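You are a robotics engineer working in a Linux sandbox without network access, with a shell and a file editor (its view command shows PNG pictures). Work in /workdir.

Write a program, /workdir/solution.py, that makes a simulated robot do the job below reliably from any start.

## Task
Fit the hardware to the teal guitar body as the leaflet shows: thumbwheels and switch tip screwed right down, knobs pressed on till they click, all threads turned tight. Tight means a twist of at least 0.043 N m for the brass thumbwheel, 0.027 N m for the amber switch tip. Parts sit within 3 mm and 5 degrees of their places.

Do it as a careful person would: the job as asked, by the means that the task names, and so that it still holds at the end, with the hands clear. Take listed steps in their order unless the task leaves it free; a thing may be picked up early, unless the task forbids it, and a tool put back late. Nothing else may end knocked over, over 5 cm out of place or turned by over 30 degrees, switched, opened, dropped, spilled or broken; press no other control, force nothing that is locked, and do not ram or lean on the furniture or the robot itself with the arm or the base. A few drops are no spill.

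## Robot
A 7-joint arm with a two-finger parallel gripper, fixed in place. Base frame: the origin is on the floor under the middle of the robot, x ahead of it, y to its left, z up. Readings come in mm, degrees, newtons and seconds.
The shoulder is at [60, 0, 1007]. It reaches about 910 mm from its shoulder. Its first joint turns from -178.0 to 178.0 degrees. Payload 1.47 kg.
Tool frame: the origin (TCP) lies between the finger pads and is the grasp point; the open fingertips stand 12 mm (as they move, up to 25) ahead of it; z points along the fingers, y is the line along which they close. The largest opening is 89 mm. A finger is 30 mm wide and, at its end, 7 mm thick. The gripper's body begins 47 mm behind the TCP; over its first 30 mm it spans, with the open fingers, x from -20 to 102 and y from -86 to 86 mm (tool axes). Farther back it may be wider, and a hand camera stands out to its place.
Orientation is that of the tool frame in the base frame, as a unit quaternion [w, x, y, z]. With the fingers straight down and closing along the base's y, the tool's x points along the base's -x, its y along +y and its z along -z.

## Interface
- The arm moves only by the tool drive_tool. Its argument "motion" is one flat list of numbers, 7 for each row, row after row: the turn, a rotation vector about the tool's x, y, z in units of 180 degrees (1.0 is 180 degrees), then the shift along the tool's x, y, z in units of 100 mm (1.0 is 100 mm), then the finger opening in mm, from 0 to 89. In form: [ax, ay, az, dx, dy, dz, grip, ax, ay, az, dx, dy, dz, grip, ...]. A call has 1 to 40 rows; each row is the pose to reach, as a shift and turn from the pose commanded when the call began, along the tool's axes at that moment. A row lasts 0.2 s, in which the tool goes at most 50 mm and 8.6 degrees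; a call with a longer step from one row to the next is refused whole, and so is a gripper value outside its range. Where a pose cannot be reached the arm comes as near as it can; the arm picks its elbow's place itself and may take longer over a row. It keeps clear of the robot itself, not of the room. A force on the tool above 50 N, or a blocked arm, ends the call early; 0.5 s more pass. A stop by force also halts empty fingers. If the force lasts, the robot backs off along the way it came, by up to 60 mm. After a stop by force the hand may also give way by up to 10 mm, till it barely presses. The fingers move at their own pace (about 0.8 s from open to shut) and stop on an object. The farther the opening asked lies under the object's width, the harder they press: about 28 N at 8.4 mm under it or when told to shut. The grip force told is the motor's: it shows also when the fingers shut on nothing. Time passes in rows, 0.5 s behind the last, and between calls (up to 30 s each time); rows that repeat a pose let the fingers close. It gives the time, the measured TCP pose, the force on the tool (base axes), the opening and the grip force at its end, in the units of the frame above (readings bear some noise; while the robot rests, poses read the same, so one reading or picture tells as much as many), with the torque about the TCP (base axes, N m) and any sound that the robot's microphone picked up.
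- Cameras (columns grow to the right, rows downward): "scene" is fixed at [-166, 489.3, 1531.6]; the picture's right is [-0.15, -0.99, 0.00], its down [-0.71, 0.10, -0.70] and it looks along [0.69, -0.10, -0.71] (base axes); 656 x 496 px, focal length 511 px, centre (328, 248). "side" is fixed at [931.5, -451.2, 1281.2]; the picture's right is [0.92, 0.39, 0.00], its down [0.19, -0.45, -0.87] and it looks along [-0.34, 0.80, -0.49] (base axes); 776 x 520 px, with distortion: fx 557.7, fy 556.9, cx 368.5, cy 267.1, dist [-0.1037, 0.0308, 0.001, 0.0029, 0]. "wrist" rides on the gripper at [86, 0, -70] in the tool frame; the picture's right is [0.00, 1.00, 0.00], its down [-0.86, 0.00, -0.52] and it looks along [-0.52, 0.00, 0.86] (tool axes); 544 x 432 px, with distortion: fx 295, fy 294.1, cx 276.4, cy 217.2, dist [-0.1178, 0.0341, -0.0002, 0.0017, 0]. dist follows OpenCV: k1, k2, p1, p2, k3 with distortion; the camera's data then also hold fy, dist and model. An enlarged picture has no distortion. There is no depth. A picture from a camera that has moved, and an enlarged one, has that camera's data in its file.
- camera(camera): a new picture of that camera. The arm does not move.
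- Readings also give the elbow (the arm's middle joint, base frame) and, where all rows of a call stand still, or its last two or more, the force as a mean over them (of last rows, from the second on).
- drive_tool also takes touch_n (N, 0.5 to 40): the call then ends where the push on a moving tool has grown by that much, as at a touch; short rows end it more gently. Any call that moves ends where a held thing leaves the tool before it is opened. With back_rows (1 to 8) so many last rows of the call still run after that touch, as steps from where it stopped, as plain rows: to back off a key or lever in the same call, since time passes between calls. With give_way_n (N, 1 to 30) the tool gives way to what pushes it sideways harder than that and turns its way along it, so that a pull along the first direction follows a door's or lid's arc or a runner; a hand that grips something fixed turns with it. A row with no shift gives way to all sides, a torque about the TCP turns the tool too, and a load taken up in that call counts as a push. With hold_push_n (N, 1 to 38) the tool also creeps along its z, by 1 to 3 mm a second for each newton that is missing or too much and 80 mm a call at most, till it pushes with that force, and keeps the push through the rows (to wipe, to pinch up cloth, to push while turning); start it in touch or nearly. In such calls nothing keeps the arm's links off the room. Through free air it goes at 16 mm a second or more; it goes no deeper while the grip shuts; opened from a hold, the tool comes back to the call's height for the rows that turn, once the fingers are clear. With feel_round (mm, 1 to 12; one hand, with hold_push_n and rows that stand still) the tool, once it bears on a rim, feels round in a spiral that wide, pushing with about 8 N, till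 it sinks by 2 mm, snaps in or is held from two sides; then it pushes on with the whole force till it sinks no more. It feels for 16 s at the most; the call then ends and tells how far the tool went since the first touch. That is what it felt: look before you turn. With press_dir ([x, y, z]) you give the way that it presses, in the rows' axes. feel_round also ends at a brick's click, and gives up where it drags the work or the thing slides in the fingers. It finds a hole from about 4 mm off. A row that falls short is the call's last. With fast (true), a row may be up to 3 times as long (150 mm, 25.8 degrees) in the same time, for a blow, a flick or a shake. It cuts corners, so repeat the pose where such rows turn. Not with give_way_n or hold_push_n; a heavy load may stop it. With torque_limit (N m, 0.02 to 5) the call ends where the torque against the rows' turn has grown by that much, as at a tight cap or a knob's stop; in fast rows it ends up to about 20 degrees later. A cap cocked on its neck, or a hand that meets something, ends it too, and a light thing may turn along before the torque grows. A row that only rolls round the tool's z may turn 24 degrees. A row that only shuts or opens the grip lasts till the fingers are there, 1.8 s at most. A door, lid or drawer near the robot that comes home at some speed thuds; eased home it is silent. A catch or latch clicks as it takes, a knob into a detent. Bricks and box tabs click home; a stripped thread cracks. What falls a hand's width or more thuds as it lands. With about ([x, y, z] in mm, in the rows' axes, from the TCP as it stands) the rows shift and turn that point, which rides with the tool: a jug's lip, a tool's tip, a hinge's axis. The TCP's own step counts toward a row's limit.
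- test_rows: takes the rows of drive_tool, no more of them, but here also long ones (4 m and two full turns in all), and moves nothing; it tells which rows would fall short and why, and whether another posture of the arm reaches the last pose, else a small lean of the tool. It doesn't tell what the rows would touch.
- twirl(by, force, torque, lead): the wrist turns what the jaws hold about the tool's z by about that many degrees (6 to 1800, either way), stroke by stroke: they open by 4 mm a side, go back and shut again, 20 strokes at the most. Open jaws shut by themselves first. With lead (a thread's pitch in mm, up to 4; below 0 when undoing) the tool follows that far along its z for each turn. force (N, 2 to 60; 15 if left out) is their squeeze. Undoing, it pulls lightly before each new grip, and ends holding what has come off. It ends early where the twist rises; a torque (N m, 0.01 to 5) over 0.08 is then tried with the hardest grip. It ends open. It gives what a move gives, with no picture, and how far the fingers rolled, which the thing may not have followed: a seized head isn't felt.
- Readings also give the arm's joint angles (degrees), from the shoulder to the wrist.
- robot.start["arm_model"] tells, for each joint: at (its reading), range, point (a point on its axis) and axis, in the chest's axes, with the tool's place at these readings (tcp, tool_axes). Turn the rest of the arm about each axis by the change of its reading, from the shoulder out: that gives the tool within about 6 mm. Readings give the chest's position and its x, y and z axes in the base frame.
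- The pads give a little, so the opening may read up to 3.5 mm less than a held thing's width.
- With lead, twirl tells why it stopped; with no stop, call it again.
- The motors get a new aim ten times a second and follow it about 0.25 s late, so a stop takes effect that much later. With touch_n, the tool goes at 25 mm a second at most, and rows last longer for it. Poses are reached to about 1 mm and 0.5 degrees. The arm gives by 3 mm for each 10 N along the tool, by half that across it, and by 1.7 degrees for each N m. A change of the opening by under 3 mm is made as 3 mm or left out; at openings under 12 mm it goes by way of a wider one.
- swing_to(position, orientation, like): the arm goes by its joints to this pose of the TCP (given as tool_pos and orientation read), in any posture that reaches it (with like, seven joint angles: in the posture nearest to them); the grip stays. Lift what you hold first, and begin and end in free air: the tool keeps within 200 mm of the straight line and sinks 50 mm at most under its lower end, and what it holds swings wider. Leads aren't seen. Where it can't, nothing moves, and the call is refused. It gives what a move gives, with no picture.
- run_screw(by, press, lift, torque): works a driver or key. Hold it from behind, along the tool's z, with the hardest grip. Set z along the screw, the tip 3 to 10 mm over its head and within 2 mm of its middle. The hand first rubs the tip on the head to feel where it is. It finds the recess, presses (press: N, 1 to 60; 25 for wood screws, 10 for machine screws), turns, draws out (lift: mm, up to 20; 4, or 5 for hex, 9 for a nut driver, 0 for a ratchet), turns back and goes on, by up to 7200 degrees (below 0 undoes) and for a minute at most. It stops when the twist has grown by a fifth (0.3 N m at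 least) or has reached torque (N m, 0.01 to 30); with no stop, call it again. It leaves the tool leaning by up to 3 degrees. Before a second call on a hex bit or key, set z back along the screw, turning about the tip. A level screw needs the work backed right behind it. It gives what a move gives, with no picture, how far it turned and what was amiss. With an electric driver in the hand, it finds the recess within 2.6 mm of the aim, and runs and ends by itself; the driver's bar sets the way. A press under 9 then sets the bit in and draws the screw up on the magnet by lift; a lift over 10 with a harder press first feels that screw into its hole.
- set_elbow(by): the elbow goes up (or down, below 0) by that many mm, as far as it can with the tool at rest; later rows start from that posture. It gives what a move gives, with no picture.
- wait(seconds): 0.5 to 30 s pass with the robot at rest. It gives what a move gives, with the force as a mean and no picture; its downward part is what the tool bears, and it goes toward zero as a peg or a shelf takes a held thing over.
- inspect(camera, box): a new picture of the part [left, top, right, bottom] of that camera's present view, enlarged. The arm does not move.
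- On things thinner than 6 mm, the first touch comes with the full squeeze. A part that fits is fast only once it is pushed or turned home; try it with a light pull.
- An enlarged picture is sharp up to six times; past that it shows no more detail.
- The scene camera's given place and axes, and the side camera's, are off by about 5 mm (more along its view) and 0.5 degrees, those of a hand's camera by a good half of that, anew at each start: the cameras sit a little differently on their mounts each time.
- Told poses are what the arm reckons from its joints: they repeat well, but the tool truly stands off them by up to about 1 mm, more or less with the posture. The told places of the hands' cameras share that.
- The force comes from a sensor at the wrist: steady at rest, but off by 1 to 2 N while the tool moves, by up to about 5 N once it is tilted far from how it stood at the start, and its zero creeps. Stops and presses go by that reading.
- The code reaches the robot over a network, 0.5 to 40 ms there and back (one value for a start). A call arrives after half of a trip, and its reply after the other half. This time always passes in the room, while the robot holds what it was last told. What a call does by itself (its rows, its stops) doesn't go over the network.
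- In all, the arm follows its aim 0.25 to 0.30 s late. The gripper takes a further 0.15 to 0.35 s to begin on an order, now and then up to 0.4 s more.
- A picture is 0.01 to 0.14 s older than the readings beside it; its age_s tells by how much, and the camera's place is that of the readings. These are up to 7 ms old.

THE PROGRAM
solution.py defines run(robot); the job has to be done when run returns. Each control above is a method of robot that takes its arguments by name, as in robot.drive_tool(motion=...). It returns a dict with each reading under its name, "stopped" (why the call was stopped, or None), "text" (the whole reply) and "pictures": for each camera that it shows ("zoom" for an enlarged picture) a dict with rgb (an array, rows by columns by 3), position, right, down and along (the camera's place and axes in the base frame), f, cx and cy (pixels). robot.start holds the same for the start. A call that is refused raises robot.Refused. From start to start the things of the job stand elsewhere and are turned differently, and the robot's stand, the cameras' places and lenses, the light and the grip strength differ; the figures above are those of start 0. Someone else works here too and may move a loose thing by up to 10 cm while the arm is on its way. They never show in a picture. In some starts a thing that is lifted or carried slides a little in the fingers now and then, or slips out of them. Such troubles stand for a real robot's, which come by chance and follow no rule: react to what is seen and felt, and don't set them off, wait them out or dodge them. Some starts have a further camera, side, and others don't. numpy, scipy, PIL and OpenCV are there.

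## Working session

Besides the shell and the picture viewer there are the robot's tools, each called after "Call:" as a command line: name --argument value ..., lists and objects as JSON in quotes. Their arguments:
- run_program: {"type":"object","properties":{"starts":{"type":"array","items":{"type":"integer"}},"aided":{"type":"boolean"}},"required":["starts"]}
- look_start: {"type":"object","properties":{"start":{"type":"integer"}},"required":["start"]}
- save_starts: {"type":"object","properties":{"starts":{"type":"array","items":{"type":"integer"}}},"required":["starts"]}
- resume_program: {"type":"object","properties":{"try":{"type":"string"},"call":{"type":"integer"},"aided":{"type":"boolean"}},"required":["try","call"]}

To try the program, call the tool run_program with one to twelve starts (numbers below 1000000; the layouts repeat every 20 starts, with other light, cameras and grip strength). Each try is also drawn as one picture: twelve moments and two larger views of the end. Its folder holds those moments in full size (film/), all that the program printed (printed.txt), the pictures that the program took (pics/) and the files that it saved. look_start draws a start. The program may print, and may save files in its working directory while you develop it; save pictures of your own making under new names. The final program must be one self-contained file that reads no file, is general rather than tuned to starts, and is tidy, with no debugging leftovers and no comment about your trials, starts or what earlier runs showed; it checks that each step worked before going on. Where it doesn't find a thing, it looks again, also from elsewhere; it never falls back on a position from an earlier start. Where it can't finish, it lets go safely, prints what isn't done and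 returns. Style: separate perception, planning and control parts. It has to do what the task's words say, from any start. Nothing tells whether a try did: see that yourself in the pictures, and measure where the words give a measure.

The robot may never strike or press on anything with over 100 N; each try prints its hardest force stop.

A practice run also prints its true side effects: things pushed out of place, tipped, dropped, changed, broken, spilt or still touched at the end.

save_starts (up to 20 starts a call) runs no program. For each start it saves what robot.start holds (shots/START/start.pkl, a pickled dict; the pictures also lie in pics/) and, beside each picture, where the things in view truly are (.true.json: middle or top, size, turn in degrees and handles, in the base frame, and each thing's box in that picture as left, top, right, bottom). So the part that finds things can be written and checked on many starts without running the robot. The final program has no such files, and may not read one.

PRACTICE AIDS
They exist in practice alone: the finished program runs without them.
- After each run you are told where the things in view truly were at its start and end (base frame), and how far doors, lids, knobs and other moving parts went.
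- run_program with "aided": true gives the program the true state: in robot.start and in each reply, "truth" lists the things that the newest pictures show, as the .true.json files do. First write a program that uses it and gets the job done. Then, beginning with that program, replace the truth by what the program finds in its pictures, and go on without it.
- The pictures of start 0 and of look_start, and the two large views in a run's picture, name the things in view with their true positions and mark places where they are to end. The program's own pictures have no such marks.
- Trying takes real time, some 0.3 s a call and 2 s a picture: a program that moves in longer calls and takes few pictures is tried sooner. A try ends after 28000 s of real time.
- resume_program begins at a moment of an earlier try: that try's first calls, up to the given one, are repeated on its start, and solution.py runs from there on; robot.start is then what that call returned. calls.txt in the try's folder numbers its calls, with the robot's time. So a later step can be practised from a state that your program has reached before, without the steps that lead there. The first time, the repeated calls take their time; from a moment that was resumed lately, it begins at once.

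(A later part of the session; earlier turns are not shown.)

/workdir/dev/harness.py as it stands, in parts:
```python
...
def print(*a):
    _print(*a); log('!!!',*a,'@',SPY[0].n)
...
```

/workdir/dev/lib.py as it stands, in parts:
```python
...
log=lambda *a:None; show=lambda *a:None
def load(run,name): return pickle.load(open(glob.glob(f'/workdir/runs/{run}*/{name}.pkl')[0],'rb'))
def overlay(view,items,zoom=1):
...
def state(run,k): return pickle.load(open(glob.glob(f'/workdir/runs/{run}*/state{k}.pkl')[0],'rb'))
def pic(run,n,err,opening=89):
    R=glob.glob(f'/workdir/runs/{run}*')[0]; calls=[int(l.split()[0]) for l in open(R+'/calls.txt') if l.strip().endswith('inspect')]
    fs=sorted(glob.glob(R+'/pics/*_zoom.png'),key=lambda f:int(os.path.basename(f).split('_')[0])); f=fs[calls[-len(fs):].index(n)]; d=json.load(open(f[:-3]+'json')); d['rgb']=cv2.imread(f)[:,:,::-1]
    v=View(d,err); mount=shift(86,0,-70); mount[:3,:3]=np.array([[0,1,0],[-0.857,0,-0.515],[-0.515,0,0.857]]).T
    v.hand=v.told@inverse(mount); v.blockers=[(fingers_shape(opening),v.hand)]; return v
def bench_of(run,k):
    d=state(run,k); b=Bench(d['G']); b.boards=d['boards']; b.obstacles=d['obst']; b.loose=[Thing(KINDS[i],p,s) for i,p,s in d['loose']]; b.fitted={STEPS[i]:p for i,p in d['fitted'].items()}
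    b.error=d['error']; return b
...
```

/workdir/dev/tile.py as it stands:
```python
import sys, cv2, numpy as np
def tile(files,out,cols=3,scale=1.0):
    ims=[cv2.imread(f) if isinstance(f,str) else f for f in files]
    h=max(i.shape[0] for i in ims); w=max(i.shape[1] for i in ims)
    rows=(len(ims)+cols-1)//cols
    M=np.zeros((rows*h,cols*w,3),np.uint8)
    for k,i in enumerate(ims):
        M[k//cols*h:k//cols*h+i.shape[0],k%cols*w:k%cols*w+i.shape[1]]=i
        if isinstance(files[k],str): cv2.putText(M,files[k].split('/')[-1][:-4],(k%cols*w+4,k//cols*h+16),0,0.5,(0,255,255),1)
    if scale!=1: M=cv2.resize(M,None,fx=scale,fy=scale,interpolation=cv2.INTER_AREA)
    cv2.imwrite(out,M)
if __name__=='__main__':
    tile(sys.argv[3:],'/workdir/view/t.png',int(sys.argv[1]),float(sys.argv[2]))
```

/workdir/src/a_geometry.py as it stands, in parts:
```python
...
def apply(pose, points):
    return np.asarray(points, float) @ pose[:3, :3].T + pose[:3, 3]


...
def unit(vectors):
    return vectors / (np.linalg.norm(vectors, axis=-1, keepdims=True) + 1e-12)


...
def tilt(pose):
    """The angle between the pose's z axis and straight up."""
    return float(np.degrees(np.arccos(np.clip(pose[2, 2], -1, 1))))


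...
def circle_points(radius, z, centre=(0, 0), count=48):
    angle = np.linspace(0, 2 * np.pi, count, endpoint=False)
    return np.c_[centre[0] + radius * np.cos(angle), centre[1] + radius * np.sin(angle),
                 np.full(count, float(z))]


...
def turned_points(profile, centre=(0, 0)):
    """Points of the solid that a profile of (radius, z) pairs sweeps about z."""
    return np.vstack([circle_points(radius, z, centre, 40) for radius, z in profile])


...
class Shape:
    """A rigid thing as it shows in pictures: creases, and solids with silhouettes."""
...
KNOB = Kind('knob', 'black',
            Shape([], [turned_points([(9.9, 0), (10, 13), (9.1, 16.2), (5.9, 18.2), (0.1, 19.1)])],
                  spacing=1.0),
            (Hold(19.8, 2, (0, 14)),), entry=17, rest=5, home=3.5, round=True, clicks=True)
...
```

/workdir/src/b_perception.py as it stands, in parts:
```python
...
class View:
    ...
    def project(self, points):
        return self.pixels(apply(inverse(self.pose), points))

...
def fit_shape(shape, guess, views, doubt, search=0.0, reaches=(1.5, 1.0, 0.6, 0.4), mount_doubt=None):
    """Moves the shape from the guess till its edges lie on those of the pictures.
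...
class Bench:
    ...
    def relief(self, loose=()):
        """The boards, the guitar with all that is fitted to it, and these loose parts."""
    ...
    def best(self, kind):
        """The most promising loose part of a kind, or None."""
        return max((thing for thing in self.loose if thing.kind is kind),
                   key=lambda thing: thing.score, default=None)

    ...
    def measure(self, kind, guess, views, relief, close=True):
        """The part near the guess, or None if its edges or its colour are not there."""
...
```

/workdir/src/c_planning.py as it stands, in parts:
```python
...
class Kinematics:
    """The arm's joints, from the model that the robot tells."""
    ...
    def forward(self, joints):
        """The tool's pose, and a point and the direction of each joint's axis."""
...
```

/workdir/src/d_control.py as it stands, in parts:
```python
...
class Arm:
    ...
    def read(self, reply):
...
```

```bash
cd /workdir && cat src/e_job.py; cat dev/mk.sh; ls dev; cat dev/lib.py
```

```text
# =============================================================================
# The job
# =============================================================================

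class Job:
    ATTEMPTS = 10
    HOVER = 32.0    # how high over the guitar's top a part is held to be looked at
    BOARD_SPOTS = ((345, -55), (345, 55)), ((-315, 55), (-315, -55))
    SEARCH_SPOTS = ((-110, -40), (90, 0), *BOARD_SPOTS[0], *BOARD_SPOTS[1], (-480, 0), (500, 0),
                    (-330, 220), (-330, -200), (350, 220), (350, -200), (50, -200), (50, 190))

    def __init__(self, robot):
        self.robot = robot
        self.arm = Arm(robot)
        self.kinematics = self.arm.kinematics
        self.hand = Hand(self.arm)
        self.camera = Camera(self.arm)
        self.bench = None
        self.done = set()
        self.bumps = []     # where the fingers met something on their way to the present part
        self.slant = 0      # changes after each setback, so that things are seen from elsewhere

    # ---- moving and looking

    def planner(self, without=None):
        """A planner for the bench as it is, but for the part that is to be taken."""
        bench = self.bench
        relief = bench.relief([thing for thing in bench.loose if thing is not without])
        if without:
            relief.add(bench.rack_of(without) + self.bumps)
        return Planner(self.kinematics, relief)

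    def go(self, target):
        arm = self.arm
        points = [hand_points(round(arm.opening)), hand_points(round(arm.grip))]
        points += [arm.held.points] if arm.held else []
        for pose, height in self.planner().legs(arm.aim, target, np.vstack(points)):
            arm.travel(pose, height)

    def face(self, point, distance, yaw=None):
        """Brings the open hand's camera over the point. Returns whether the arm can."""
        pose = self.planner().viewpoint(self.camera.mount, point, distance, yaw, self.slant)
        if pose is not None:
            self.arm.grip = 89.0
            self.go(pose)
        return pose is not None

    # ---- finding the guitar and the parts

    def guitar_spots(self):
        """Where the fixed cameras show something teal, and then all round the robot."""
        level = USUAL_TABLE + BODY_HEIGHT
        for name in [name for name in ('scene', 'side') if name in self.robot.start['pictures']]:
            picture = self.robot.camera(camera=name)['pictures'][name]
            yield from (pose[:3, 3] for pose in teal_bodies([View(picture)], level))
        for bearing in (0, 35, -35, 70, -70):
            yield apply(turn(z=bearing), (500, 0, level))

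    def locate_guitar(self):
        """The guitar's pose, from an overview and then from close by."""
        arm = self.arm
        for spot in self.guitar_spots():
            pose = aimed_pose(self.camera.mount, spot, 380, self.kinematics.bearing(spot), 28)
            if self.kinematics.strain(pose) == np.inf:
                continue
            arm.move(raised(arm.aim, max(0, spot[2] + 200 - arm.aim[2, 3])))
            arm.swing(pose)
            arm.wait()
            rough = find_guitar(self.camera.look(), spot[2])
            log('overview', rough and (pose_step(rough.pose), rough.score)) #dev
            if rough and rough.score > 0.5:
                fit = self.measure_guitar(rough.pose)
                if fit.score > 0.45:
                    return fit.pose
        raise Setback('the guitar is not to be seen')

    def measure_guitar(self, guess):
        arm, camera = self.arm, self.camera
        arm.travel(tool_pose(apply(guess, (-60, 10, 90)), heading(guess[:3, 1]), 10), 0)
        if not self.bench and not camera.calibrate():
            arm.move(arm.aim @ turn(z=20), rest=1)
            camera.calibrate()
        views = [camera.look_past(apply(guess, box_corners(*ranges, (0, 20))))
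                 for ranges in (((-140, 110), (-115, 50)), ((-115, 25), (-50, 50)))]
        shape = self.bench.assembly() if self.bench else GUITAR
        fit = fit_shape(shape, guess, views, (5, 5, 8, 0.01, 0.01, 2), search=10)
        log('guitar', pose_step(fit.pose), fit.score) #dev
        return fit

    def survey(self):
        """Finds the two boards and the parts on them."""
        bench, pairs = self.bench, []
        for spots in self.BOARD_SPOTS:
            views = [self.camera.look_ahead() for spot in spots if self.face(
                apply(bench.guitar, (*spot, -BODY_HEIGHT)), 280, heading(bench.guitar[:3, 1]))]
            board = find_board(views, bench.table)
            bench.boards += [] if board is None else [board]
            pairs += [views] if views else []
        for views in pairs:
            bench.update(views)
        log('survey', len(bench.boards), bench) #dev

    def look_round(self, point):
        if self.face(point, 260):
            self.bench.update([self.camera.look_ahead()])
            log('round', point, self.bench) #dev

    def examine(self, thing):
        """Looks at a part from close by. Returns it as measured, with the picture, or None."""
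        bench, found, view = self.bench, None, None
        if self.face(thing.middle, 220):
            view = self.camera.look_at(thing.kind.shape, thing.pose, 10).behind(bench.blockers())
            found = bench.measure(thing.kind, thing.pose, [view], bench.relief())
        bench.loose.remove(thing)
        log('examine', thing, found) #dev
        show('examine', [view] if view else [], found) #dev
        if found and found.score > 0.55:
            bench.loose = [other for other in bench.loose if not other.overlaps(found)]
        else:
            found = None
            bench.refuted.append(thing)
        if view:
            bench.update([self.camera.look_ahead()], keep=found)
        return found and (found, view)

    def find(self, kind):
        """A loose part of this kind that has just been seen from close by, with that picture."""
        bench = self.bench
        for spot in (*self.SEARCH_SPOTS, None):
            while bench.best(kind):
                sighting = self.examine(bench.best(kind))
                if sighting:
                    return sighting
            if spot:
                self.look_round(apply(bench.guitar, (*spot, -BODY_HEIGHT / 2)))
        bench.refuted.clear()
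        raise Setback(f'no {kind.name} is to be seen')

    # ---- taking and putting

    def plan(self, thing, step):
        guitar = self.bench.guitar
        transfer = self.planner(thing).route(thing, guitar @ step.seat(step.kind.rest), guitar)
        if not transfer:
            self.bumps.clear()
            raise Setback(f'the fingers cannot get at the {thing.kind.name}')
        log('plan', transfer) #dev
        return transfer

    def stand_over(self, stance):
        self.arm.grip = self.hand.clear = stance.opening
        self.go(self.hand.stand_off(stance.tool))

    def pick(self, step):
        """Takes a part for the step, and returns the transfer that is planned for it."""
        bench, kind = self.bench, step.kind
        seen, first_view = self.find(kind)
        self.stand_over(self.plan(seen, step).take)
        view = self.camera.look_at(kind.shape, seen.pose, 10).behind(bench.blockers())
        thing = bench.measure(kind, seen.pose, [first_view, view], bench.relief())
        log('measured', thing) #dev
        show('take', [first_view, view], thing) #dev
        if not thing or thing.score < 0.6 * seen.score:
            raise Setback(f'the {kind.name} is no longer where it was')
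        bench.loose[bench.loose.index(seen)] = thing
        transfer = self.plan(thing, step)
        self.stand_over(transfer.take)
        if not self.hand.reach(transfer.take.tool):
            self.bumps += [apply(self.arm.pose, sole) for sole in fingertip_soles(self.arm.opening)]
            raise Setback(f'the fingers met something beside the {kind.name}')
        bench.loose.remove(thing)
        self.hand.take(kind, transfer.take, transfer.grasp.width)
        bench.obstacles += bench.rack_of(thing)
        self.bumps.clear()
        return transfer

    def lay_down(self, stance):
        arm = self.arm
        self.go(raised(stance.tool, 12))
        self.hand.clear = stance.opening
        arm.wait()
        arm.tare()
        self.hand.sink(stance.tool[2, 3] - 8)
        self.bench.add(arm.held.thing(arm.pose))
        self.hand.let_go()

    def put_aside(self):
        """Lays the held part on a free spot of the guitar's top."""
        planner, held = self.planner(), self.arm.held
        part = self.arm.pose @ held.pose
        stances = (planner.putting(held, raised(stage, height)) for height in (0, 6, 12)
                   for stage in planner.stages(held.kind, part, self.bench.guitar))
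        self.lay_down(next(filter(None, stances), held.origin))

    def hover(self, stance):
        """Holds the part over its place, a little aside so that the camera sees both."""
        tool = raised(stance.tool, self.bench.guitar[2, 3] + self.HOVER - stance.part[2, 3])
        aside = apply(turn(z=camera_side(tool)), (-12 - 20 * max(0, tool[2, 0]), 0, 0))
        tool = shift(*aside) @ tool
        points = np.vstack([hand_points(round(self.arm.opening)), self.arm.held.points])
        self.go(raised(tool, max(0, 5 - self.planner().relief.clearance(apply(tool, points), 4))))

    def measure_grip(self):
        arm, held = self.arm, self.arm.held
        view = self.camera.look_at(held.kind.shape, arm.pose @ held.pose, 7)
        fit = fit_held(held, arm.pose, view)
        show('held', [view], Thing(held.kind, fit.pose)) #dev
        if fit.score < 0.35:
            raise Setback(f'the {held.kind.name} does not sit in the fingers as it should')
        held.pose = inverse(arm.pose) @ fit.pose

    def put(self, step, stance):
        """Carries the held part to its place, puts it on and lets go."""
        arm, bench, kind = self.arm, self.bench, step.kind
        for _ in range(4):
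            self.hover(stance)
            self.measure_grip()
            view = self.camera.look_past(apply(bench.guitar @ step.seat(kind.rest), kind.shape.bounds(20)))
            lost = not bench.track_guitar(view)
            if lost:
                bench.guitar = self.locate_guitar()
            seat = bench.guitar @ step.seat(kind.rest) if lost else bench.measure_seat(step, view)
            planned, stance = stance, self.planner().putting(arm.held, seat, stance.part)
            if not stance:
                break
            if lost or turn_between(planned.tool, stance.tool) > 20:
                continue
            self.hand.clear = stance.opening
            tool = raised(stance.tool, seat[2, 3] - stance.part[2, 3])
            if self.hand.put_on(tool, kind.entry - kind.rest, stance.part[2, 3] - seat[2, 3] + 1.0):
                return self.hand.let_go()
        raise Setback(f'the {kind.name} did not go onto its place')

    def look_at_place(self, step, height):
        view = self.camera.look_at(step.kind.shape, self.bench.guitar @ step.seat(height), 22)
        return self.bench.measure_mounted(step, height, view)

    def is_seated(self, step, height, facing=True):
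        """Whether the step's part is in its place; in doubt it is looked at from elsewhere."""
        bench = self.bench
        place = bench.guitar @ step.seat(height)
        thing = self.look_at_place(step, height) if facing else None
        if not (thing and bench.sits(step, thing, height)):
            thing = self.face(place[:3, 3], 170) and self.look_at_place(step, height)
        if thing and bench.sits(step, thing, height):
            bench.fitted[step] = bench.snug(step, thing)
            return True
        bench.fitted.pop(step, None)
        if thing:
            bench.add(thing)
        return False

    def fasten(self, step):
        arm, bench, kind = self.arm, self.bench, step.kind
        bearing = self.kinematics.bearing(apply(bench.guitar, (*step.place, 0)))
        if kind.twist:
            width = kind.holds[0].width
            fingertips = kind.home + min(3, kind.shape.high[2] - 5.5)
            point = apply(bench.guitar, (*step.place, fingertips + fingertip_reach(width)))
            arm.grip = self.hand.clear = width + 10
            self.go(tool_pose(point + (0, 0, 25), bearing + 110))
            self.hand.screw(kind, point)
        if kind.clicks and arm.clicks == self.clicks:
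            top = kind.rest + kind.shape.high[2] + fingertip_reach(0)
            tool = tool_pose(apply(bench.guitar, (*step.place, top)), bearing)
            arm.grip = self.hand.clear = 0.0
            self.go(raised(tool, 15))
            if not self.hand.press(tool):
                raise Setback(f'the {kind.name} did not click')
        if (kind.twist or kind.clicks) and not self.is_seated(step, kind.home, facing=bool(kind.twist)):
            raise Setback(f'the {kind.name} is not right down')

    # ---- the steps

    def recover(self, step):
        """Frees the hand, and looks where the part has got to."""
        arm, bench = self.arm, self.bench
        self.slant += 1
        if arm.held:
            return self.put_aside()
        point = np.r_[arm.pose[:2, 3], bench.guitar[2, 3] - BODY_HEIGHT / 2]
        self.hand.let_go()
        place = apply(bench.guitar, (*step.place, 0))
        if np.hypot(*(point - place)[:2]) > 60 or not self.is_seated(step, step.kind.rest, facing=False):
            self.look_round(point)

    def do(self, step):
        """Does a step of the leaflet, and tries again after each setback."""
        troubled, self.clicks = False, self.arm.clicks
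        for _ in range(self.ATTEMPTS):
            log('=====', step.kind.name, step.place) #dev
            try:
                if troubled:
                    self.recover(step)
                    troubled = False
                if step not in self.bench.fitted:
                    transfer = self.pick(step)
                    if transfer.staged:
                        self.lay_down(transfer.put)
                        continue
                    self.put(step, transfer.put)
                    if not self.is_seated(step, step.kind.rest):
                        raise Setback(f'the {step.kind.name} does not sit in its place')
                self.fasten(step)
                self.done.add(step)
                self.slant = 0
                return
            except (Setback, self.robot.Refused) as setback:
                print(f'Trying again: {setback}.')
                troubled = True
        raise Setback(f'the {step.kind.name} could not be fitted')

    def review(self):
        """Looks once more at the parts that nothing holds down, and fits again what has left its place."""
        facing = self.face(apply(self.bench.guitar, (-10, 0, 0)), 210)
        for step in STEPS:
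            if step.kind in UNFASTENED and not self.is_seated(step, step.kind.home, facing):
                self.done.discard(step)
                self.do(step)

    def work(self):
        self.bench = Bench(self.locate_guitar())
        self.survey()
        for step in STEPS:
            self.do(step)
        log('REVIEW') #dev
        self.review()

    def withdraw(self):
        """Lays down what the hand holds, and takes the hand clear of the work."""
        arm = self.arm
        if arm.held:
            self.put_aside()
        elif arm.squeeze > 3:
            self.hand.let_go()
        arm.move(raised(arm.aim, max(0, USUAL_TABLE + 220 - arm.aim[2, 3])), rest=1)


def run(robot):
    job = Job(robot)
    for task in (job.work, job.withdraw):
        try:
            task()
        except (Setback, robot.Refused) as setback:
            print(f'Stopped: {setback}.')
    missing = [step.kind.name for step in STEPS if step not in job.done]
    print('Not done: ' + ', '.join(missing) + '.' if missing else 'All the hardware is fitted.')
#!/bin/bash
# usage: mk.sh dev files...   builds a development solution.py
cd /workdir; cat src/[a-z]_*.py dev/harness.py $(for f in "$@"; do echo dev/$f.py; done) > solution.py; python3 -m py_compile solution.py
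L
a.py
base.py
cal4.pkl
cands.pkl
e0.py
e1.py
e2.py
e3.py
e4.py
e5.py
g1.pkl
g1.py
g2.py
geo.py
harness.py
k.py
lib.py
m.py
mk.sh
mont.py
par.sh
s1.py
s2.py
sum.py
t1.py
t10.py
t11.py
t12.py
t13.py
t14.py
t15.py
t16.py
t17.py
t18.py
t19.py
t2.py
t20.py
t21.py
t22.py
t23.py
t24.py
t25.py
t26.py
t3.py
t30.py
t31.py
t4.py
t5.py
t6.py
t7.py
t8.py
t9.py
tile.py
tr.py
vis0.py
x1.py
import glob, pickle, sys, json, time, os
sys.path.insert(0,'/workdir/dev')
for f in sorted(glob.glob('/workdir/src/[a-z]_*.py')): exec(compile(open(f).read(),f,'exec'))
from tile import tile
np.set_printoptions(suppress=True,precision=2,linewidth=160)
log=lambda *a:None; show=lambda *a:None
def load(run,name): return pickle.load(open(glob.glob(f'/workdir/runs/{run}*/{name}.pkl')[0],'rb'))
def overlay(view,items,zoom=1):
    im=view.image[:,:,::-1].astype(np.uint8).copy()
    if zoom!=1: im=cv2.resize(im,None,fx=zoom,fy=zoom,interpolation=cv2.INTER_CUBIC)
    for shape,pose in items:
        m=visible_edges(shape,pose,view)
        if m is None: continue
        m=match_edges(m,0.5)
        ok=m.found&(abs(m.misfit(pose))<0.5+0.2*m.scale)
        for u,o in zip((view.project(apply(pose,m.points))+.5)*zoom-.5,ok):
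            cv2.circle(im,(int(u[0]*16),int(u[1]*16)),12,(255,0,255) if o else (255,255,0),-1,cv2.LINE_AA,4)
    return im
def view(d,err=None,hand=True):
    v=View(d,err)
    if hand: v.blockers=[(fingers_shape(d.get('opening',89)),d['hand'])]
    return v
def survey(s): return pickle.load(open(sorted(glob.glob(f'/workdir/runs/*_start{s}/survey.pkl'))[-1],'rb'))
def state(run,k): return pickle.load(open(glob.glob(f'/workdir/runs/{run}*/state{k}.pkl')[0],'rb'))
def pic(run,n,err,opening=89):
    R=glob.glob(f'/workdir/runs/{run}*')[0]; calls=[int(l.split()[0]) for l in open(R+'/calls.txt') if l.strip().endswith('inspect')]
    fs=sorted(glob.glob(R+'/pics/*_zoom.png'),key=lambda f:int(os.path.basename(f).split('_')[0])); f=fs[calls[-len(fs):].index(n)]; d=json.load(open(f[:-3]+'json')); d['rgb']=cv2.imread(f)[:,:,::-1]
    v=View(d,err); mount=shift(86,0,-70); mount[:3,:3]=np.array([[0,1,0],[-0.857,0,-0.515],[-0.515,0,0.857]]).T
    v.hand=v.told@inverse(mount); v.blockers=[(fingers_shape(opening),v.hand)]; return v
def bench_of(run,k):
    d=state(run,k); b=Bench(d['G']); b.boards=d['boards']; b.obstacles=d['obst']; b.loose=[Thing(KINDS[i],p,s) for i,p,s in d['loose']]; b.fitted={STEPS[i]:p for i,p in d['fitted'].items()}
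    b.error=d['error']; return b
def desc(b,t):
    if not t: return t
    m=apply(inverse(b.guitar),t.middle); return f"{t.kind.name}({m[0]:.1f},{m[1]:.1f},{m[2]:.1f} t{tilt(t.pose):.0f} s{t.score:.2f})"
def sheet(ims,n=3,path='/tmp/m.png',w=500):
    ims=[cv2.resize(i,(w,w*432//544),interpolation=cv2.INTER_AREA) for i in ims]
    while len(ims)%n: ims.append(ims[0]*0)
    cv2.imwrite(path,np.vstack([np.hstack(ims[k:k+n]) for k in range(0,len(ims),n)]))
```

```bash
cd /workdir && cat dev/harness.py; echo ------; cat dev/x1.py; echo ------; cat dev/t30.py; echo ------; cat dev/t31.py; echo -----; cat dev/t21.py; echo ----; cat dev/par.sh; echo; cat dev/sum.py; nproc; free -g; df -h /workdir | tail -1
```

```text
# ---------------- development harness (not part of the final program)
import pickle, time, sys, os, traceback
np.set_printoptions(suppress=True,precision=2,linewidth=170)
SKIP=('mean force',"joints allow a turn about the tool's z of",'time','tool_pos','orientation','force','ft_torque','gripper_width','finger_force','joint angles','elbow','chest position','chest axes')
LOG=open('log.txt','w',buffering=1)
_print=print
def log(*a): _print(*a,file=LOG)
def print(*a):
    _print(*a); log('!!!',*a,'@',SPY[0].n)
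def truth_text(truth):
    things=truth['things'] if isinstance(truth,dict) else truth
    try: return ' | '.join(f"{t['name'].split()[-1][:6]} {','.join(str(round(c)) for c in t['centre'])} y{t.get('yaw',0):.0f} t{t.get('tilt',0)}" for t in things if 'centre' in t)
    except Exception: return str(truth)[:3000]
class Spy:
    def __init__(s,robot): s.r=robot; s.start=robot.start; s.Refused=robot.Refused; s.n=0; s.truth=robot.start.get('truth')
    def __getattr__(s,name):
        def call(**kw):
            s.n+=1
            r=getattr(s.r,name)(**kw)
            if r.get('truth'): s.truth=r['truth']; log('   [T]',s.n,truth_text(s.truth))
            if 'tool_pos' in r and name not in('inspect','camera'):
                k={a:(b if a!='motion' else f'{len(b)//7}r g{b[-1]:.1f}') for a,b in kw.items() if a not in('position','orientation','like','press_dir','seconds')}
                extra=[l.split('; the commanded')[0].replace('the force on the tool changed by as much as was asked','touch') for l in r['text'].split('\n') if l.split(':')[0] not in SKIP]
                log(f"   [{s.n}] {name[:5]} {' '.join(f'{a}={round(b,2)}' if a!='motion' else b for a,b in k.items())} t{r['time']} p{r['tool_pos']} F{r['force']} T{r['ft_torque'][2]} w{r['gripper_width']}/{r['finger_force']} q{np.round(r['joint angles']).astype(int).tolist()}".replace(', ',','),extra or '')
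            return r
        return call
def overlay(view,items):
    im=view.image[:,:,::-1].astype(np.uint8).copy()
    for shape,pose in items:
        m=visible_edges(shape,pose,view)
        if m is None: continue
        m=match_edges(m,0.5)
        ok=m.found&(abs(m.misfit(pose))<0.5+0.2*m.scale)
        for u,o in zip(view.project(apply(pose,m.points)),ok):
            cv2.circle(im,(int(u[0]*16),int(u[1]*16)),14,(255,0,255) if o else (255,255,0),-1,cv2.LINE_AA,4)
    return im
SPY=[None]; JOB=[None]
def show(tag,views,item):
    items=[] if not item else [(item.kind.shape,item.pose)] if isinstance(item,Thing) else [item]
    for k,v in enumerate(views): cv2.imwrite(f'o{SPY[0].n:04d}_{tag}{k}.jpg',overlay(v,items),[1,90])
def _thing(t):
    G=JOB[0].bench.guitar; m=apply(inverse(G),t.middle); s=f"{t.kind.name.split()[-1][:5]}{t.kind.colour[0]*('pickup'==t.kind.name.split()[-1])}({m[0]:.1f},{m[1]:.1f},{m[2]:.1f} t{tilt(t.pose):.0f} s{t.score:.2f})"
    return s
Thing.__repr__=_thing
Bench.__repr__=lambda b:' '.join(map(repr,b.loose))
def _transfer(r):
    kin=JOB[0].kinematics; lo=apply(r.grasp.tool,box_corners((-15,15),(0,),(fingertip_reach(r.grasp.width),)))[:,2].min()
    return f"{'STAGED '*r.staged}w{r.grasp.width:.0f} f{lo:.1f} c{r.cost:.1f} o{r.take.opening}/{r.put.opening} p{np.degrees(np.arcsin(r.take.tool[2,0])):.0f}/{np.degrees(np.arcsin(r.put.tool[2,0])):.0f} r{kin.roll(r.take.tool):.0f}/{kin.roll(r.put.tool):.0f} at {r.take.tool[:3,3]}"
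Transfer.__repr__=_transfer
_init=Job.__init__
def _job_init(self,robot): _init(self,robot); JOB[0]=self
Job.__init__=_job_init
_do=Job.do
def _job_do(self,step):
    b=self.bench
    pickle.dump(dict(n=SPY[0].n,G=b.guitar,boards=b.boards,obst=b.obstacles,loose=[(KINDS.index(t.kind),t.pose,t.score) for t in b.loose],fitted={STEPS.index(s):p for s,p in b.fitted.items()},error=self.camera.error,aim=self.arm.aim,grip=self.arm.grip),open(f'state{STEPS.index(step)}.pkl','wb'))
    log('STATE',STEPS.index(step),'call',SPY[0].n,'cpu',round(time.process_time()))
    return _do(self,step)
Job.do=_job_do
_run=run
def run(robot):
    SPY[0]=Spy(robot)
    try: _run(SPY[0])
    except Exception: print(traceback.format_exc())
    log('cpu',round(time.process_time()))
def resume(robot,path,steps):
    r=SPY[0]=Spy(robot); d=pickle.load(open(path,'rb')); r.n=d['n']-1
    r.start=dict(r.start); r.start['pictures']=dict(r.start.get('pictures') or {},**r.camera(camera='wrist')['pictures'])
    r.start.setdefault('arm_model',pickle.load(open('/workdir/shots/0/start.pkl','rb'))['arm_model']); r.start['pictures'].setdefault('scene',None)
    j=Job(r); b=j.bench=Bench(d['G']); b.boards=d['boards']; b.obstacles=d['obst']; b.loose=[Thing(KINDS[k],p,s) for k,p,s in d['loose']]; b.fitted={STEPS[k]:p for k,p in d['fitted'].items()}
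    j.camera.error=d['error']; j.arm.aim=d['aim']; j.arm.grip=d['grip']; j.done=set(b.fitted)
    try:
        for k in steps: j.do(STEPS[k])
    except Exception: print(traceback.format_exc())
    return j
------

def bare(robot,grip):
    r=SPY[0]=Spy(robot); r.start=dict(r.start); r.start.setdefault('arm_model',pickle.load(open('/workdir/shots/0/start.pkl','rb'))['arm_model'])
    arm=Arm(r); arm.grip=grip; return arm
def run(robot):
    arm=bare(robot,32.0)
    for push in (8,12,16):
        r=robot.drive_tool(motion=[0,0,0,0,0,0,32.0]*8,hold_push_n=push,give_way_n=1)
        _print(r['time'],r['tool_pos'],r['orientation'],r['force'],r['ft_torque'],[l for l in r['text'].split('\n') if l.split(':')[0] not in SKIP],[ (t['centre'],t['tilt']) for t in (r['truth']['things'] if isinstance(r['truth'],dict) else r['truth'])[:2]])
    robot.drive_tool(motion=[0,0,0,0,0,0,50.0]*3+[0,0,0,0,0,-0.3,50.0,0,0,0,0,0,-0.6,50.0])
    for by in (-100,300,300):
        r=robot.set_elbow(by=by); _print(r['time'],r['tool_pos'],r['joint angles'],r['elbow'],[l for l in r['text'].split('\n') if l.split(':')[0] not in SKIP])
------
exec(open('/workdir/dev/lib.py').read())
ims=[]
b=bench_of('021_start41',3); v1=pic('021_start41',159,b.error); v2=pic('021_start41',162,b.error,50)
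seen=b.measure(GOLD_PICKUP,b.best(GOLD_PICKUP).pose,[v1],b.relief()); print(desc(b,seen))
starts=likely_poses(GOLD_PICKUP,seen.pose,b.relief(),v2.eye); print([ (np.round(pose_step(inverse(seen.pose)@s),1)) for s in starts])
f=fit_part(GOLD_PICKUP,starts,[v1,v2],True); print(f.score,f.seen,pose_step(inverse(seen.pose)@f.pose),shows_colour(GOLD_PICKUP,f.pose,[v1,v2]))
for v in (v1,v2):
    pts=apply(f.pose,GOLD_PICKUP.shape.core); print(np.median(v.sample(v.project(pts)[None])[0],axis=0))
ims.append(overlay(v2,[(GOLD_PICKUP.shape,f.pose)]))
b=bench_of('021_start42',11); t=b.best(KNOB); v=pic('021_start42',443,b.error); r=b.measure(KNOB,t.pose,[v],b.relief()); print(desc(b,r)); ims.append(overlay(v,[(KNOB.shape,r.pose)]))
b=bench_of('021_start45',5); t=b.best(RING); v=pic('021_start45',194,b.error); st=likely_poses(RING,t.pose,b.relief(),v.eye); f=fit_part(RING,st,[v],True); print(f.score,f.seen,[round(tilt(s)) for s in st]); ims.append(overlay(v,[(RING.shape,f.pose),(BOARD,b.boards[0])]))
sheet(ims)
------
exec(open('/workdir/dev/lib.py').read())
import re
cases=[]
for run in ('020_start4','021_start40','021_start42','021_start43','021_start45'):
    R=glob.glob(f'/workdir/runs/{run}')[0]
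    for k in (10,11):
        try: b=bench_of(run,k); n0=state(run,k)['n']
        except Exception: continue
        ex=sorted(int(os.path.basename(f)[1:5]) for f in glob.glob(R+'/o*_examine0.jpg')); ex=[e for e in ex if e>n0][0]
        t=b.best(KNOB); v=pic(run,ex,b.error); r=b.measure(KNOB,t.pose,[v],b.relief())
        if not r or tilt(r.pose)>5: continue
        cases.append((v,r.pose))
        tk=[e for e in sorted(int(os.path.basename(f)[1:5]) for f in glob.glob(R+'/o*_take0.jpg')) if e>ex]
        if tk and tk[0]-ex<6: cases.append((pic(run,tk[0],b.error,32),r.pose))
print(len(cases))
def sc(prof):
    sh=Shape([],[turned_points(prof)],spacing=1.0)
    return np.array([fit_shape(sh,p,[v],(4,4,0.2,.05,.05,.01),4,(2,1.3,.8,.5)).score for v,p in cases])
for prof in ([(9.9,0),(10,13),(9.1,16.2),(5.9,18.2),(0.1,19.1)],[(9.9,0),(9.7,13),(8.9,16.2),(5.9,18.2),(0.1,19.1)],[(10,0),(9.5,13),(8.8,16.2),(5.9,18.2),(0.1,19.1)],[(9.7,0),(9.7,13),(8.9,16.2),(5.9,18.2),(0.1,19.1)],[(9.8,0),(9.8,13),(8.9,16.2),(5.9,18.2),(0.1,19.1)],[(9.8,0),(9.6,14),(8.9,16.4),(5.9,18.4),(0.1,19.3)]):
    s=sc(prof); print(prof,round(s.mean(),3),s)
b=bench_of('021_start41',3); v=pic('021_start41',187,b.error,38)
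b=bench_of('021_start41',0); 
R='021_start41'; calls=[int(l.split()[0]) for l in open(f'/workdir/runs/{R}/calls.txt') if l.strip().endswith('inspect')]; print(calls[:12])
ims=[]
for n in (calls[0],205):
    v=pic(R,n,b.error); im=v.image[:,:,::-1].astype(np.uint8).copy(); im=cv2.resize(im,None,fx=2,fy=2)
    for z,c in ((0,(255,0,255)),(-16,(0,255,255))):
        P=apply(b.guitar,np.array([(115,-28,z),(184,-28,z),(184,28,z),(115,28,z)],float)); cv2.polylines(im,[np.int32(v.project(P)*2)],True,c,1)
    ims.append(im)
sheet(ims,2,w=750)
-----
from t14 import *
for s in map(int,sys.argv[1:]):
    d=survey(s); T=truth(s%20); b=Bench(d['G']); t0=time.time(); V=[view(vd,d['error']) for vd in d['survey']]
    b.boards=[find_board(V[k:k+2],b.table) for k in (0,2)]
    for k in (0,2): b.update(V[k:k+2])
    print(s,f'{time.time()-t0:.0f}s',[r for r in report(b,T) if 'e[' not in r],flush=True)
    pickle.dump((b.guitar,b.boards,[(KINDS.index(t.kind),t.pose,t.score) for t in b.loose]),open(f'/tmp/bench{s}.pkl','wb'))
----
#!/bin/bash
cd /workdir/dev; export OMP_NUM_THREADS=1
python3 $1.py 20 21 22 23 24 25 26 27 > /tmp/a.txt 2>&1 &  python3 $1.py 28 29 30 31 34 37 38 39 > /tmp/b.txt 2>&1; wait; cat /tmp/a.txt /tmp/b.txt

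#!/usr/bin/env python3
"""usage: sum.py run numbers...  -> short summary of each log"""
import sys,glob,re
for n in sys.argv[1:]:
  for d in sorted(glob.glob(f'/workdir/runs/{int(n):03d}_*')):
    try: L=open(d+'/log.txt').read().split('\n')
    except Exception: print(d,'no log'); continue
    print('==',d.split('/')[-1], [l for l in L if l.startswith('cpu')], 'boards',[round(float(l.split()[1]),2) if l.split()[1]!='None' else None for l in L if l.startswith('board')], 'feels',sum('after feeling' in l for l in L), 'rounds',sum(l.startswith('round') for l in L),'staged',sum('STAGED' in l for l in L)//2)
    k=None
    for l in L:
        if l.startswith('STATE'): k=l.split()[1]
        if l.startswith('REVIEW'): k='R'
        if l.startswith('!!!') and 'All the' not in l: print('   ',k,l[4:300])
        if 'heard' in l and 'snap' not in l: print('   ',k,l[:9],l[l.index('heard'):][:80])
2
               total        used        free      shared  buff/cache   available
Mem:               3           0           3           0           0           3
Swap:              0           0           0
/dev/vda        252G  2.5G   79G   4% /
```

View /workdir/start0/pics/000_scene.png

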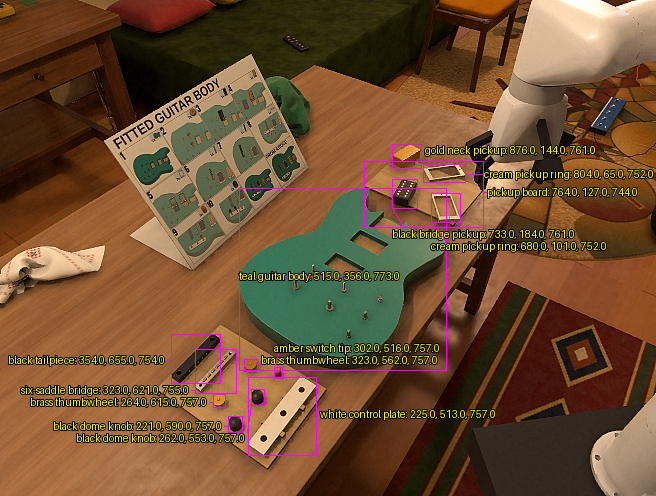

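```bash
cd /workdir && for r in runs/020_start4 runs/021_start4*; do echo $r; grep -E "^=====|^left" $r/log.txt | awk '/=====/{n=$2 $3; next} {printf "%s:%s%.1f ", n, ($2=="after"?"F":""), $NF; n=""} END{print ""}'; done; python3 dev/sum.py 21 | cut -c1-150 | head -70
```

```text
runs/020_start4
thumbwheel(-52,:15.4 :F-2.5 thumbwheel(-52,:-1.3 blackpickup:9.7 :F-1.0 goldpickup:-0.7 pickupring:0.9 pickupring:0.1 bridge(-52,:0.7 tailpiece(-102,:-0.1 controlplate:-0.1 switchtip:-0.2 knob(-80,:-0.0 knob(-130,:0.2 
runs/021_start40
thumbwheel(-52,:-0.5 thumbwheel(-52,:-1.0 blackpickup:9.6 :F-1.1 goldpickup:0.9 pickupring:0.6 pickupring:0.4 bridge(-52,:-0.1 tailpiece(-102,:-0.6 controlplate:1.9 switchtip:-0.3 knob(-80,:0.4 knob(-130,:0.1 
runs/021_start41
thumbwheel(-52,:15.6 :F-2.4 thumbwheel(-52,:-1.3 blackpickup:9.0 :F-1.6 goldpickup:9.8 :F-1.4 pickupring:19.3 :F18.0 :F11.6 :10.2 :F9.4 :F9.1 :12.5 :F12.0 :F11.1 pickupring:14.8 :F8.0 :F5.9 pickupring:2.3 
runs/021_start42
thumbwheel(-52,:-1.2 thumbwheel(-52,:-1.1 blackpickup:9.5 :F-1.2 goldpickup:0.8 pickupring:0.4 pickupring:0.2 bridge(-52,:-0.1 tailpiece(-102,:-0.1 controlplate:1.4 switchtip:8.3 :F0.1 knob(-80,:10.2 :F-1.7 
runs/021_start43
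thumbwheel(-52,:-1.1 thumbwheel(-52,:-0.8 blackpickup:-0.6 goldpickup:0.8 pickupring:1.0 pickupring:0.6 bridge(-52,:0.3 tailpiece(-102,:0.2 controlplate:1.3 switchtip:-0.3 knob(-80,:10.5 :F0.0 knob(-130,:0.5 
runs/021_start45
thumbwheel(-52,:-0.1 thumbwheel(-52,:-0.8 blackpickup:10.2 :F-1.7 goldpickup:0.4 pickupring:0.5 pickupring:0.3 bridge(-52,:0.3 tailpiece(-102,:-0.2 controlplate:1.6 switchtip:0.3 knob(-80,:0.4 knob(-130,:0.3 
runs/021_start46
thumbwheel(-52,:-1.1 thumbwheel(-52,:-0.2 blackpickup:8.9 :F-3.8 goldpickup:10.4 :F3.9 :F-0.0 goldpickup:15.7 :F11.4 :F3.2 :9.5 :F-2.0 pickupring:14.2 :F-0.2 pickupring:0.1 bridge(-52,:14.6 :F-0.5 tailpiece(-102,:16.9 :F-0.9 controlplate:2.3 switchtip:7.0 :F-0.5 switchtip:7.6 :F-0.4 
== 021_start40 ['cpu 53'] boards [0.78, 1.0] feels 1 rounds 1 staged 1
    4 Trying again: the arm did not get where it was sent. @ 190
    4 Trying again: the arm did not get where it was sent. @ 193
    4 Trying again: the arm did not get where it was sent. @ 196
== 021_start41 ['cpu 192'] boards [0.76, 0.98] feels 11 rounds 155 staged 0
    3 Trying again: the gold pickup is no longer where it was. @ 162
    3 Trying again: the gold pickup is no longer where it was. @ 171
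    4 Trying again: the part slipped out of the fingers. @ 215
    4 Trying again: the part slipped out of the fingers. @ 230
    4 Trying again: the pickup ring did not go onto its place. @ 324
    4 Trying again: no pickup ring is to be seen. @ 367
    4 Trying again: no pickup ring is to be seen. @ 410
    4 Trying again: no pickup ring is to be seen. @ 450
    4 Trying again: no pickup ring is to be seen. @ 491
    4 Trying again: the pickup ring did not go onto its place. @ 533
    5 Trying again: no pickup ring is to be seen. @ 600
    5 Trying again: no pickup ring is to be seen. @ 638
    5 Trying again: the arm did not get where it was sent. @ 653
    5 Trying again: no pickup ring is to be seen. @ 689
    5 Trying again: the arm did not get where it was sent. @ 700
    5 Trying again: the arm did not get where it was sent. @ 703
    5 Trying again: no pickup ring is to be seen. @ 741
    5 Trying again: the arm did not get where it was sent. @ 762
    5 Trying again: the arm did not get where it was sent. @ 777
    5 Trying again: the arm did not get where it was sent. @ 794
    5 Stopped: the pickup ring could not be fitted. @ 794
    5 Not done: pickup ring, bridge, tailpiece, control plate, switch tip, knob, knob. @ 795
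== 021_start42 ['cpu 86'] boards [0.76, 0.98] feels 3 rounds 11 staged 1
    7 Trying again: the fingers did not close on the part as they should. @ 250
    11 Traceback (most recent call last):
== 021_start43 ['cpu 50'] boards [0.72, 0.94] feels 1 rounds 1 staged 0
    9 Trying again: the fingers did not close on the part as they should. @ 289
== 021_start45 ['cpu 82'] boards [0.76, 1.0] feels 1 rounds 25 staged 0
    5 Trying again: no pickup ring is to be seen. @ 227
    7 Trying again: the part slipped out of the fingers. @ 295
    8 Trying again: the part slipped out of the fingers. @ 331
== 021_start46 ['cpu 242'] boards [0.92, 0.9] feels 11 rounds 122 staged 3
    3 Trying again: the gold pickup does not sit in its place. @ 184
    3 Trying again: no gold pickup is to be seen. @ 223
    3 Trying again: the arm did not get where it was sent. @ 248
    3 Trying again: no gold pickup is to be seen. @ 280
    3 Trying again: no gold pickup is to be seen. @ 316
    3 Trying again: no gold pickup is to be seen. @ 352
    3 Trying again: the gold pickup did not go onto its place. @ 372
    8 Trying again: the part slipped out of the fingers. @ 553
    9 Trying again: the switch tip does not sit in its place. @ 630
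    9 Trying again: the switch tip does not sit in its place. @ 666
    9    [686]  heard: thud', 'stopped in row 4: the held thing left the tool']
    9 Trying again: the part slipped out of the fingers. @ 686
    9 Trying again: the arm did not get where it was sent. @ 693
    9 Trying again: no switch tip is to be seen. @ 753
    9 Trying again: the arm did not get where it was sent. @ 769
    9 Trying again: the arm did not get where it was sent. @ 791
    9 Trying again: the switch tip is no longer where it was. @ 834
    9 Trying again: the switch tip is no longer where it was. @ 850
    9 Stopped: the switch tip could not be fitted. @ 850
    9 Not done: switch tip, knob, knob. @ 851
```

```bash
cd /workdir && cat > dev/t32.py <<'E'
exec(open('/workdir/dev/lib.py').read())
cases=[]
for run in ('020_start4','021_start40','021_start42','021_start43','021_start45'):
    R=glob.glob(f'/workdir/runs/{run}')[0]
    for k in (10,11):
        try: b=bench_of(run,k); n0=state(run,k)['n']
        except Exception: continue
        ex=sorted(int(os.path.basename(f)[1:5]) for f in glob.glob(R+'/o*_examine0.jpg')); ex=[e for e in ex if e>n0][0]
        t=b.best(KNOB); v=pic(run,ex,b.error); r=b.measure(KNOB,t.pose,[v],b.relief())
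        if not r or tilt(r.pose)>5: continue
        cases.append((v,r.pose))
        tk=[e for e in sorted(int(os.path.basename(f)[1:5]) for f in glob.glob(R+'/o*_take0.jpg')) if e>ex]
        if tk and tk[0]-ex<6: cases.append((pic(run,tk[0],b.error,32),r.pose))
pickle.dump([(v.image.astype(np.uint8),v.focal,v.centre,v.pose,p) for v,p in cases],open('/tmp/knobs.pkl','wb'))
def sc(prof):
    sh=Shape([],[turned_points(prof)],spacing=1.0)
    return [fit_shape(sh,p,[v],(4,4,0.2,.05,.05,.01),4,(2,1.3,.8,.5)) for v,p in cases],sh
fits,sh=sc([(9.9,0),(10,13),(9.1,16.2),(5.9,18.2),(0.1,19.1)])
print([round(f.score,2) for f in fits])
ims=[]
for (v,p),f in list(zip(cases,fits))[:8]:
    im=overlay(v,[(sh,f.pose)],2); im=np.uint8(255*(im/255.)**0.55); c=np.int32(v.project(apply(f.pose,(0,0,9))[None])[0]*2); h=int(2*17*v.focal/np.linalg.norm(v.eye-p[:3,3]))
    im=cv2.copyMakeBorder(im,300,300,300,300,0); c+=300
    ims.append(cv2.resize(im[c[1]-h:c[1]+h,c[0]-h:c[0]+h],(380,380)))
cv2.imwrite('/tmp/m.png',np.vstack([np.hstack(ims[:4]),np.hstack(ims[4:])]))
E
python3 dev/t32.py
```

```text
[0.94, 0.99, 0.62, 0.96, 0.59, 1.0, 0.61, 0.99, 0.53, 0.61, 0.94, 0.61, 0.99, 0.58, 0.96, 0.6, 0.97]
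```

View /tmp/m.png

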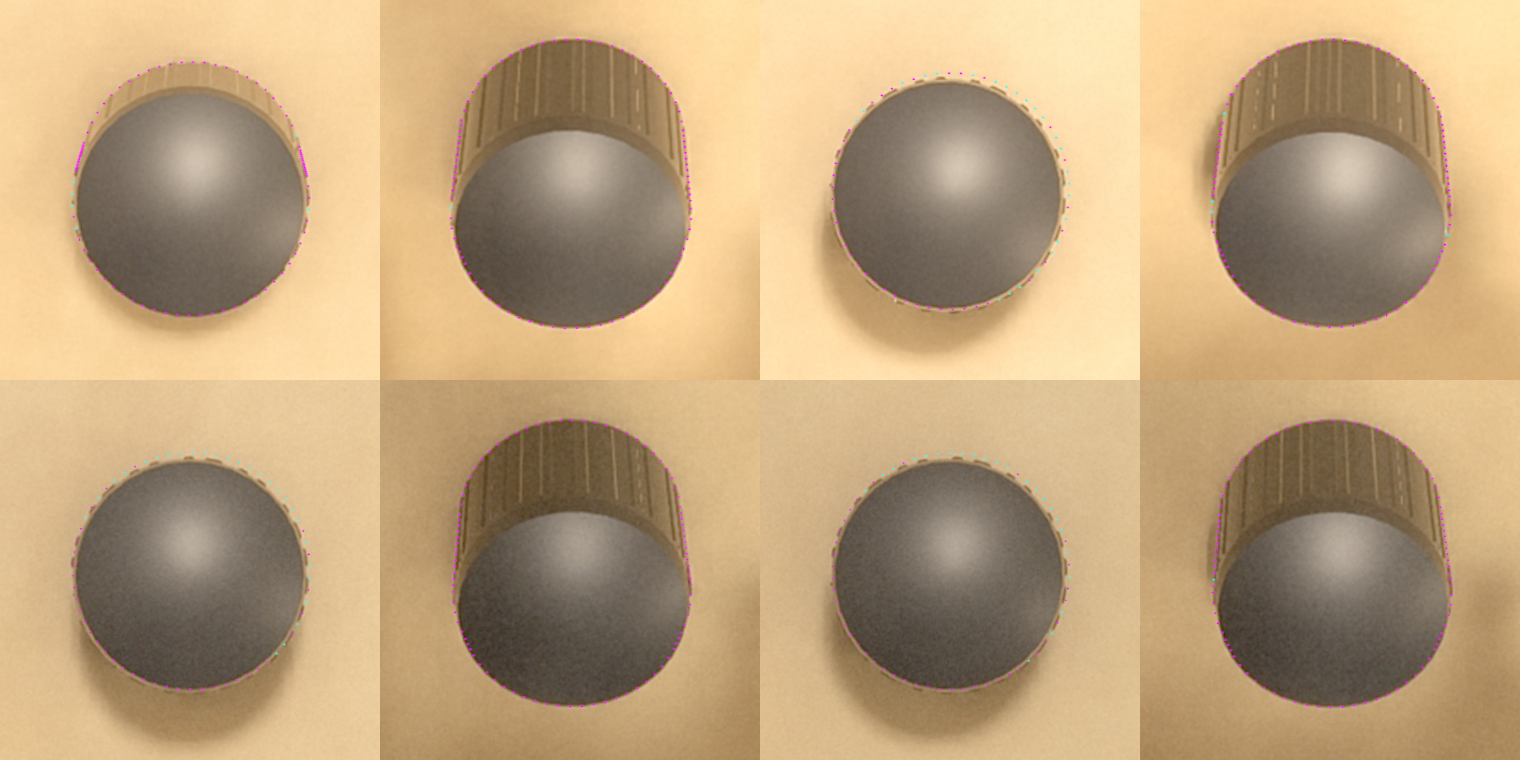

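```bash
cd /workdir && cat >> dev/t32.py <<'E'
def sc(x):
    r0,z1,rr,zr,r3,z3,zt=x
    sh=Shape([circle_points(rr,zr)],[turned_points([(r0,0),(r0,z1),(rr,zr),(r3,z3),(5.0,zt-0.75),(0.1,zt)])],spacing=1.0)
    return np.array([fit_shape(sh,p,[v],(4,4,0.2,.05,.05,.01),4,(2,1.3,.8,.5)).score for v,p in cases])
x=np.array([9.9,9,9.45,15.2,8,17,19.1]); best=sc(x); print(best.mean())
for steps in ([.15,2,.1,.6,.4,.3,.3],[.08,1,.05,.3,.2,.15,.15]):
    for k,d in enumerate(steps):
        for s in (1,-1):
            while True:
                y=x.copy(); y[k]+=s*d; r=sc(y)
                if r.mean()>best.mean()+0.002: x,best=y,r
                else: break
print(x,best.mean(),best)
E
time python3 dev/t32.py
```

```text
[0.94, 0.99, 0.62, 0.96, 0.59, 1.0, 0.61, 0.99, 0.53, 0.61, 0.94, 0.61, 0.99, 0.58, 0.96, 0.6, 0.97]
0.9330716117344153
[10.05  7.    9.45 15.2   8.   17.   19.1 ] 0.9568984030024523 [0.98 0.94 0.97 0.98 0.97 0.96 0.96 0.95 0.96 0.9  0.95 0.98 0.94 0.96 0.96 0.97 0.94]
real	0m16.726s
user	0m16.609s
sys	0m0.150s
```

```bash
cd /workdir && cat > dev/t33.py <<'E'
exec(open('/workdir/dev/lib.py').read())
import re
st=pickle.load(open('/workdir/shots/0/start.pkl','rb')); K=Kinematics(st)
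for run in sys.argv[1:]:
    out=[];q6=[]
    for l in open(glob.glob(f'/workdir/runs/{run}*')[0]+'/log.txt'):
        m=re.search(r' q\[([-\d,]+)\]',l)
        if m:
            q=np.array(list(map(float,m.group(1).split(',')))); _,P,_=K.forward(q)
            n=unit(np.cross(P[5]-P[1],(0,0,1))); out.append((P[3]-P[1])@n); q6.append(q[5])
    out=np.array(out); print(run,np.round(out[::12]).astype(int).tolist(),'q6min',min(q6))
E
python3 dev/t33.py 021_start40 021_start43 021_start45; dev/L 021_start46 682 687 170 | grep -v '\[T\]'
```

```text
021_start40 [0, 12, 37, -27, 49, 22, 46, 56, 43, 9, -5, 105, 15, 1, -7, -8, 3, 11, 15, 24, 19, 4, 24, 32, 9, 9, 7, 27, 10, 10, 0] q6min -7.0
021_start43 [45, 0, -5, 15, 19, 62, 9, 9, -4, 28, 42, 100, 69, 78, 47, 127, 69, -37, 49, 67, -43, -28, -32, -8, -6, -8, -18, -12, -14, -14] q6min -3.0
021_start45 [4, -23, -21, -44, 8, 60, -7, 11, 5, 21, 12, 83, 30, -76, 41, 59, 40, 29, 116, 33, 25, -45, -12, 21, 191, 60, 20, -4, 5, 5, 7, 8, 8] q6min -12.0
  T 682 body 510,272,786 y-44 t5 | pickup 501,283,796 y-44 t5 | ring 502,284,799 y-44 t5 | pickup 561,224,795 y-44 t5 | ring 562,224,798 y-44 t5 | bridge 464,320,811 y-44 t5 | ta
[682] drive 9r g6.4 t1307.6 p[406.6,228.6,836.3] F[2.5,2.4,-15.8] T0.01 w12.0/17.8
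held [ 0.12 0.67 -0.08 -0.17 -0. 0. ] 0.66 [ 0.11 0.13 0.96 -8.75 0. -0.04] 0.89
track [-0.03 5.34 -0.01 0. -0. -0.24] 0.13
  T 686 body 460,242,773 y-41 t0 | pickup 449,252,783 y-41 t0 | ring 449,251,786 y-41 t0 | pickup 513,196,783 y-41 t0 | ring 514,195,786 y-41 t0 | bridge 410,286,798 y-41 t0 | ta
[686] drive 4r g6.4 t1310.4 p[406.8,228.3,982.1] F[-0.9,0.0,-0.5] T0.0 w3.1/0.0 ['heard: thud', 'stopped in row 4: the held thing left the tool']
!!! Trying again: the part slipped out of the fingers. @ 686
===== switch tip (-30, -105)
[687] drive 3r g24.0 t1311.8 p[406.9,228.3,982.3] F[-0.6,0.1,-0.6] T0.0 w24.0/0.0
```

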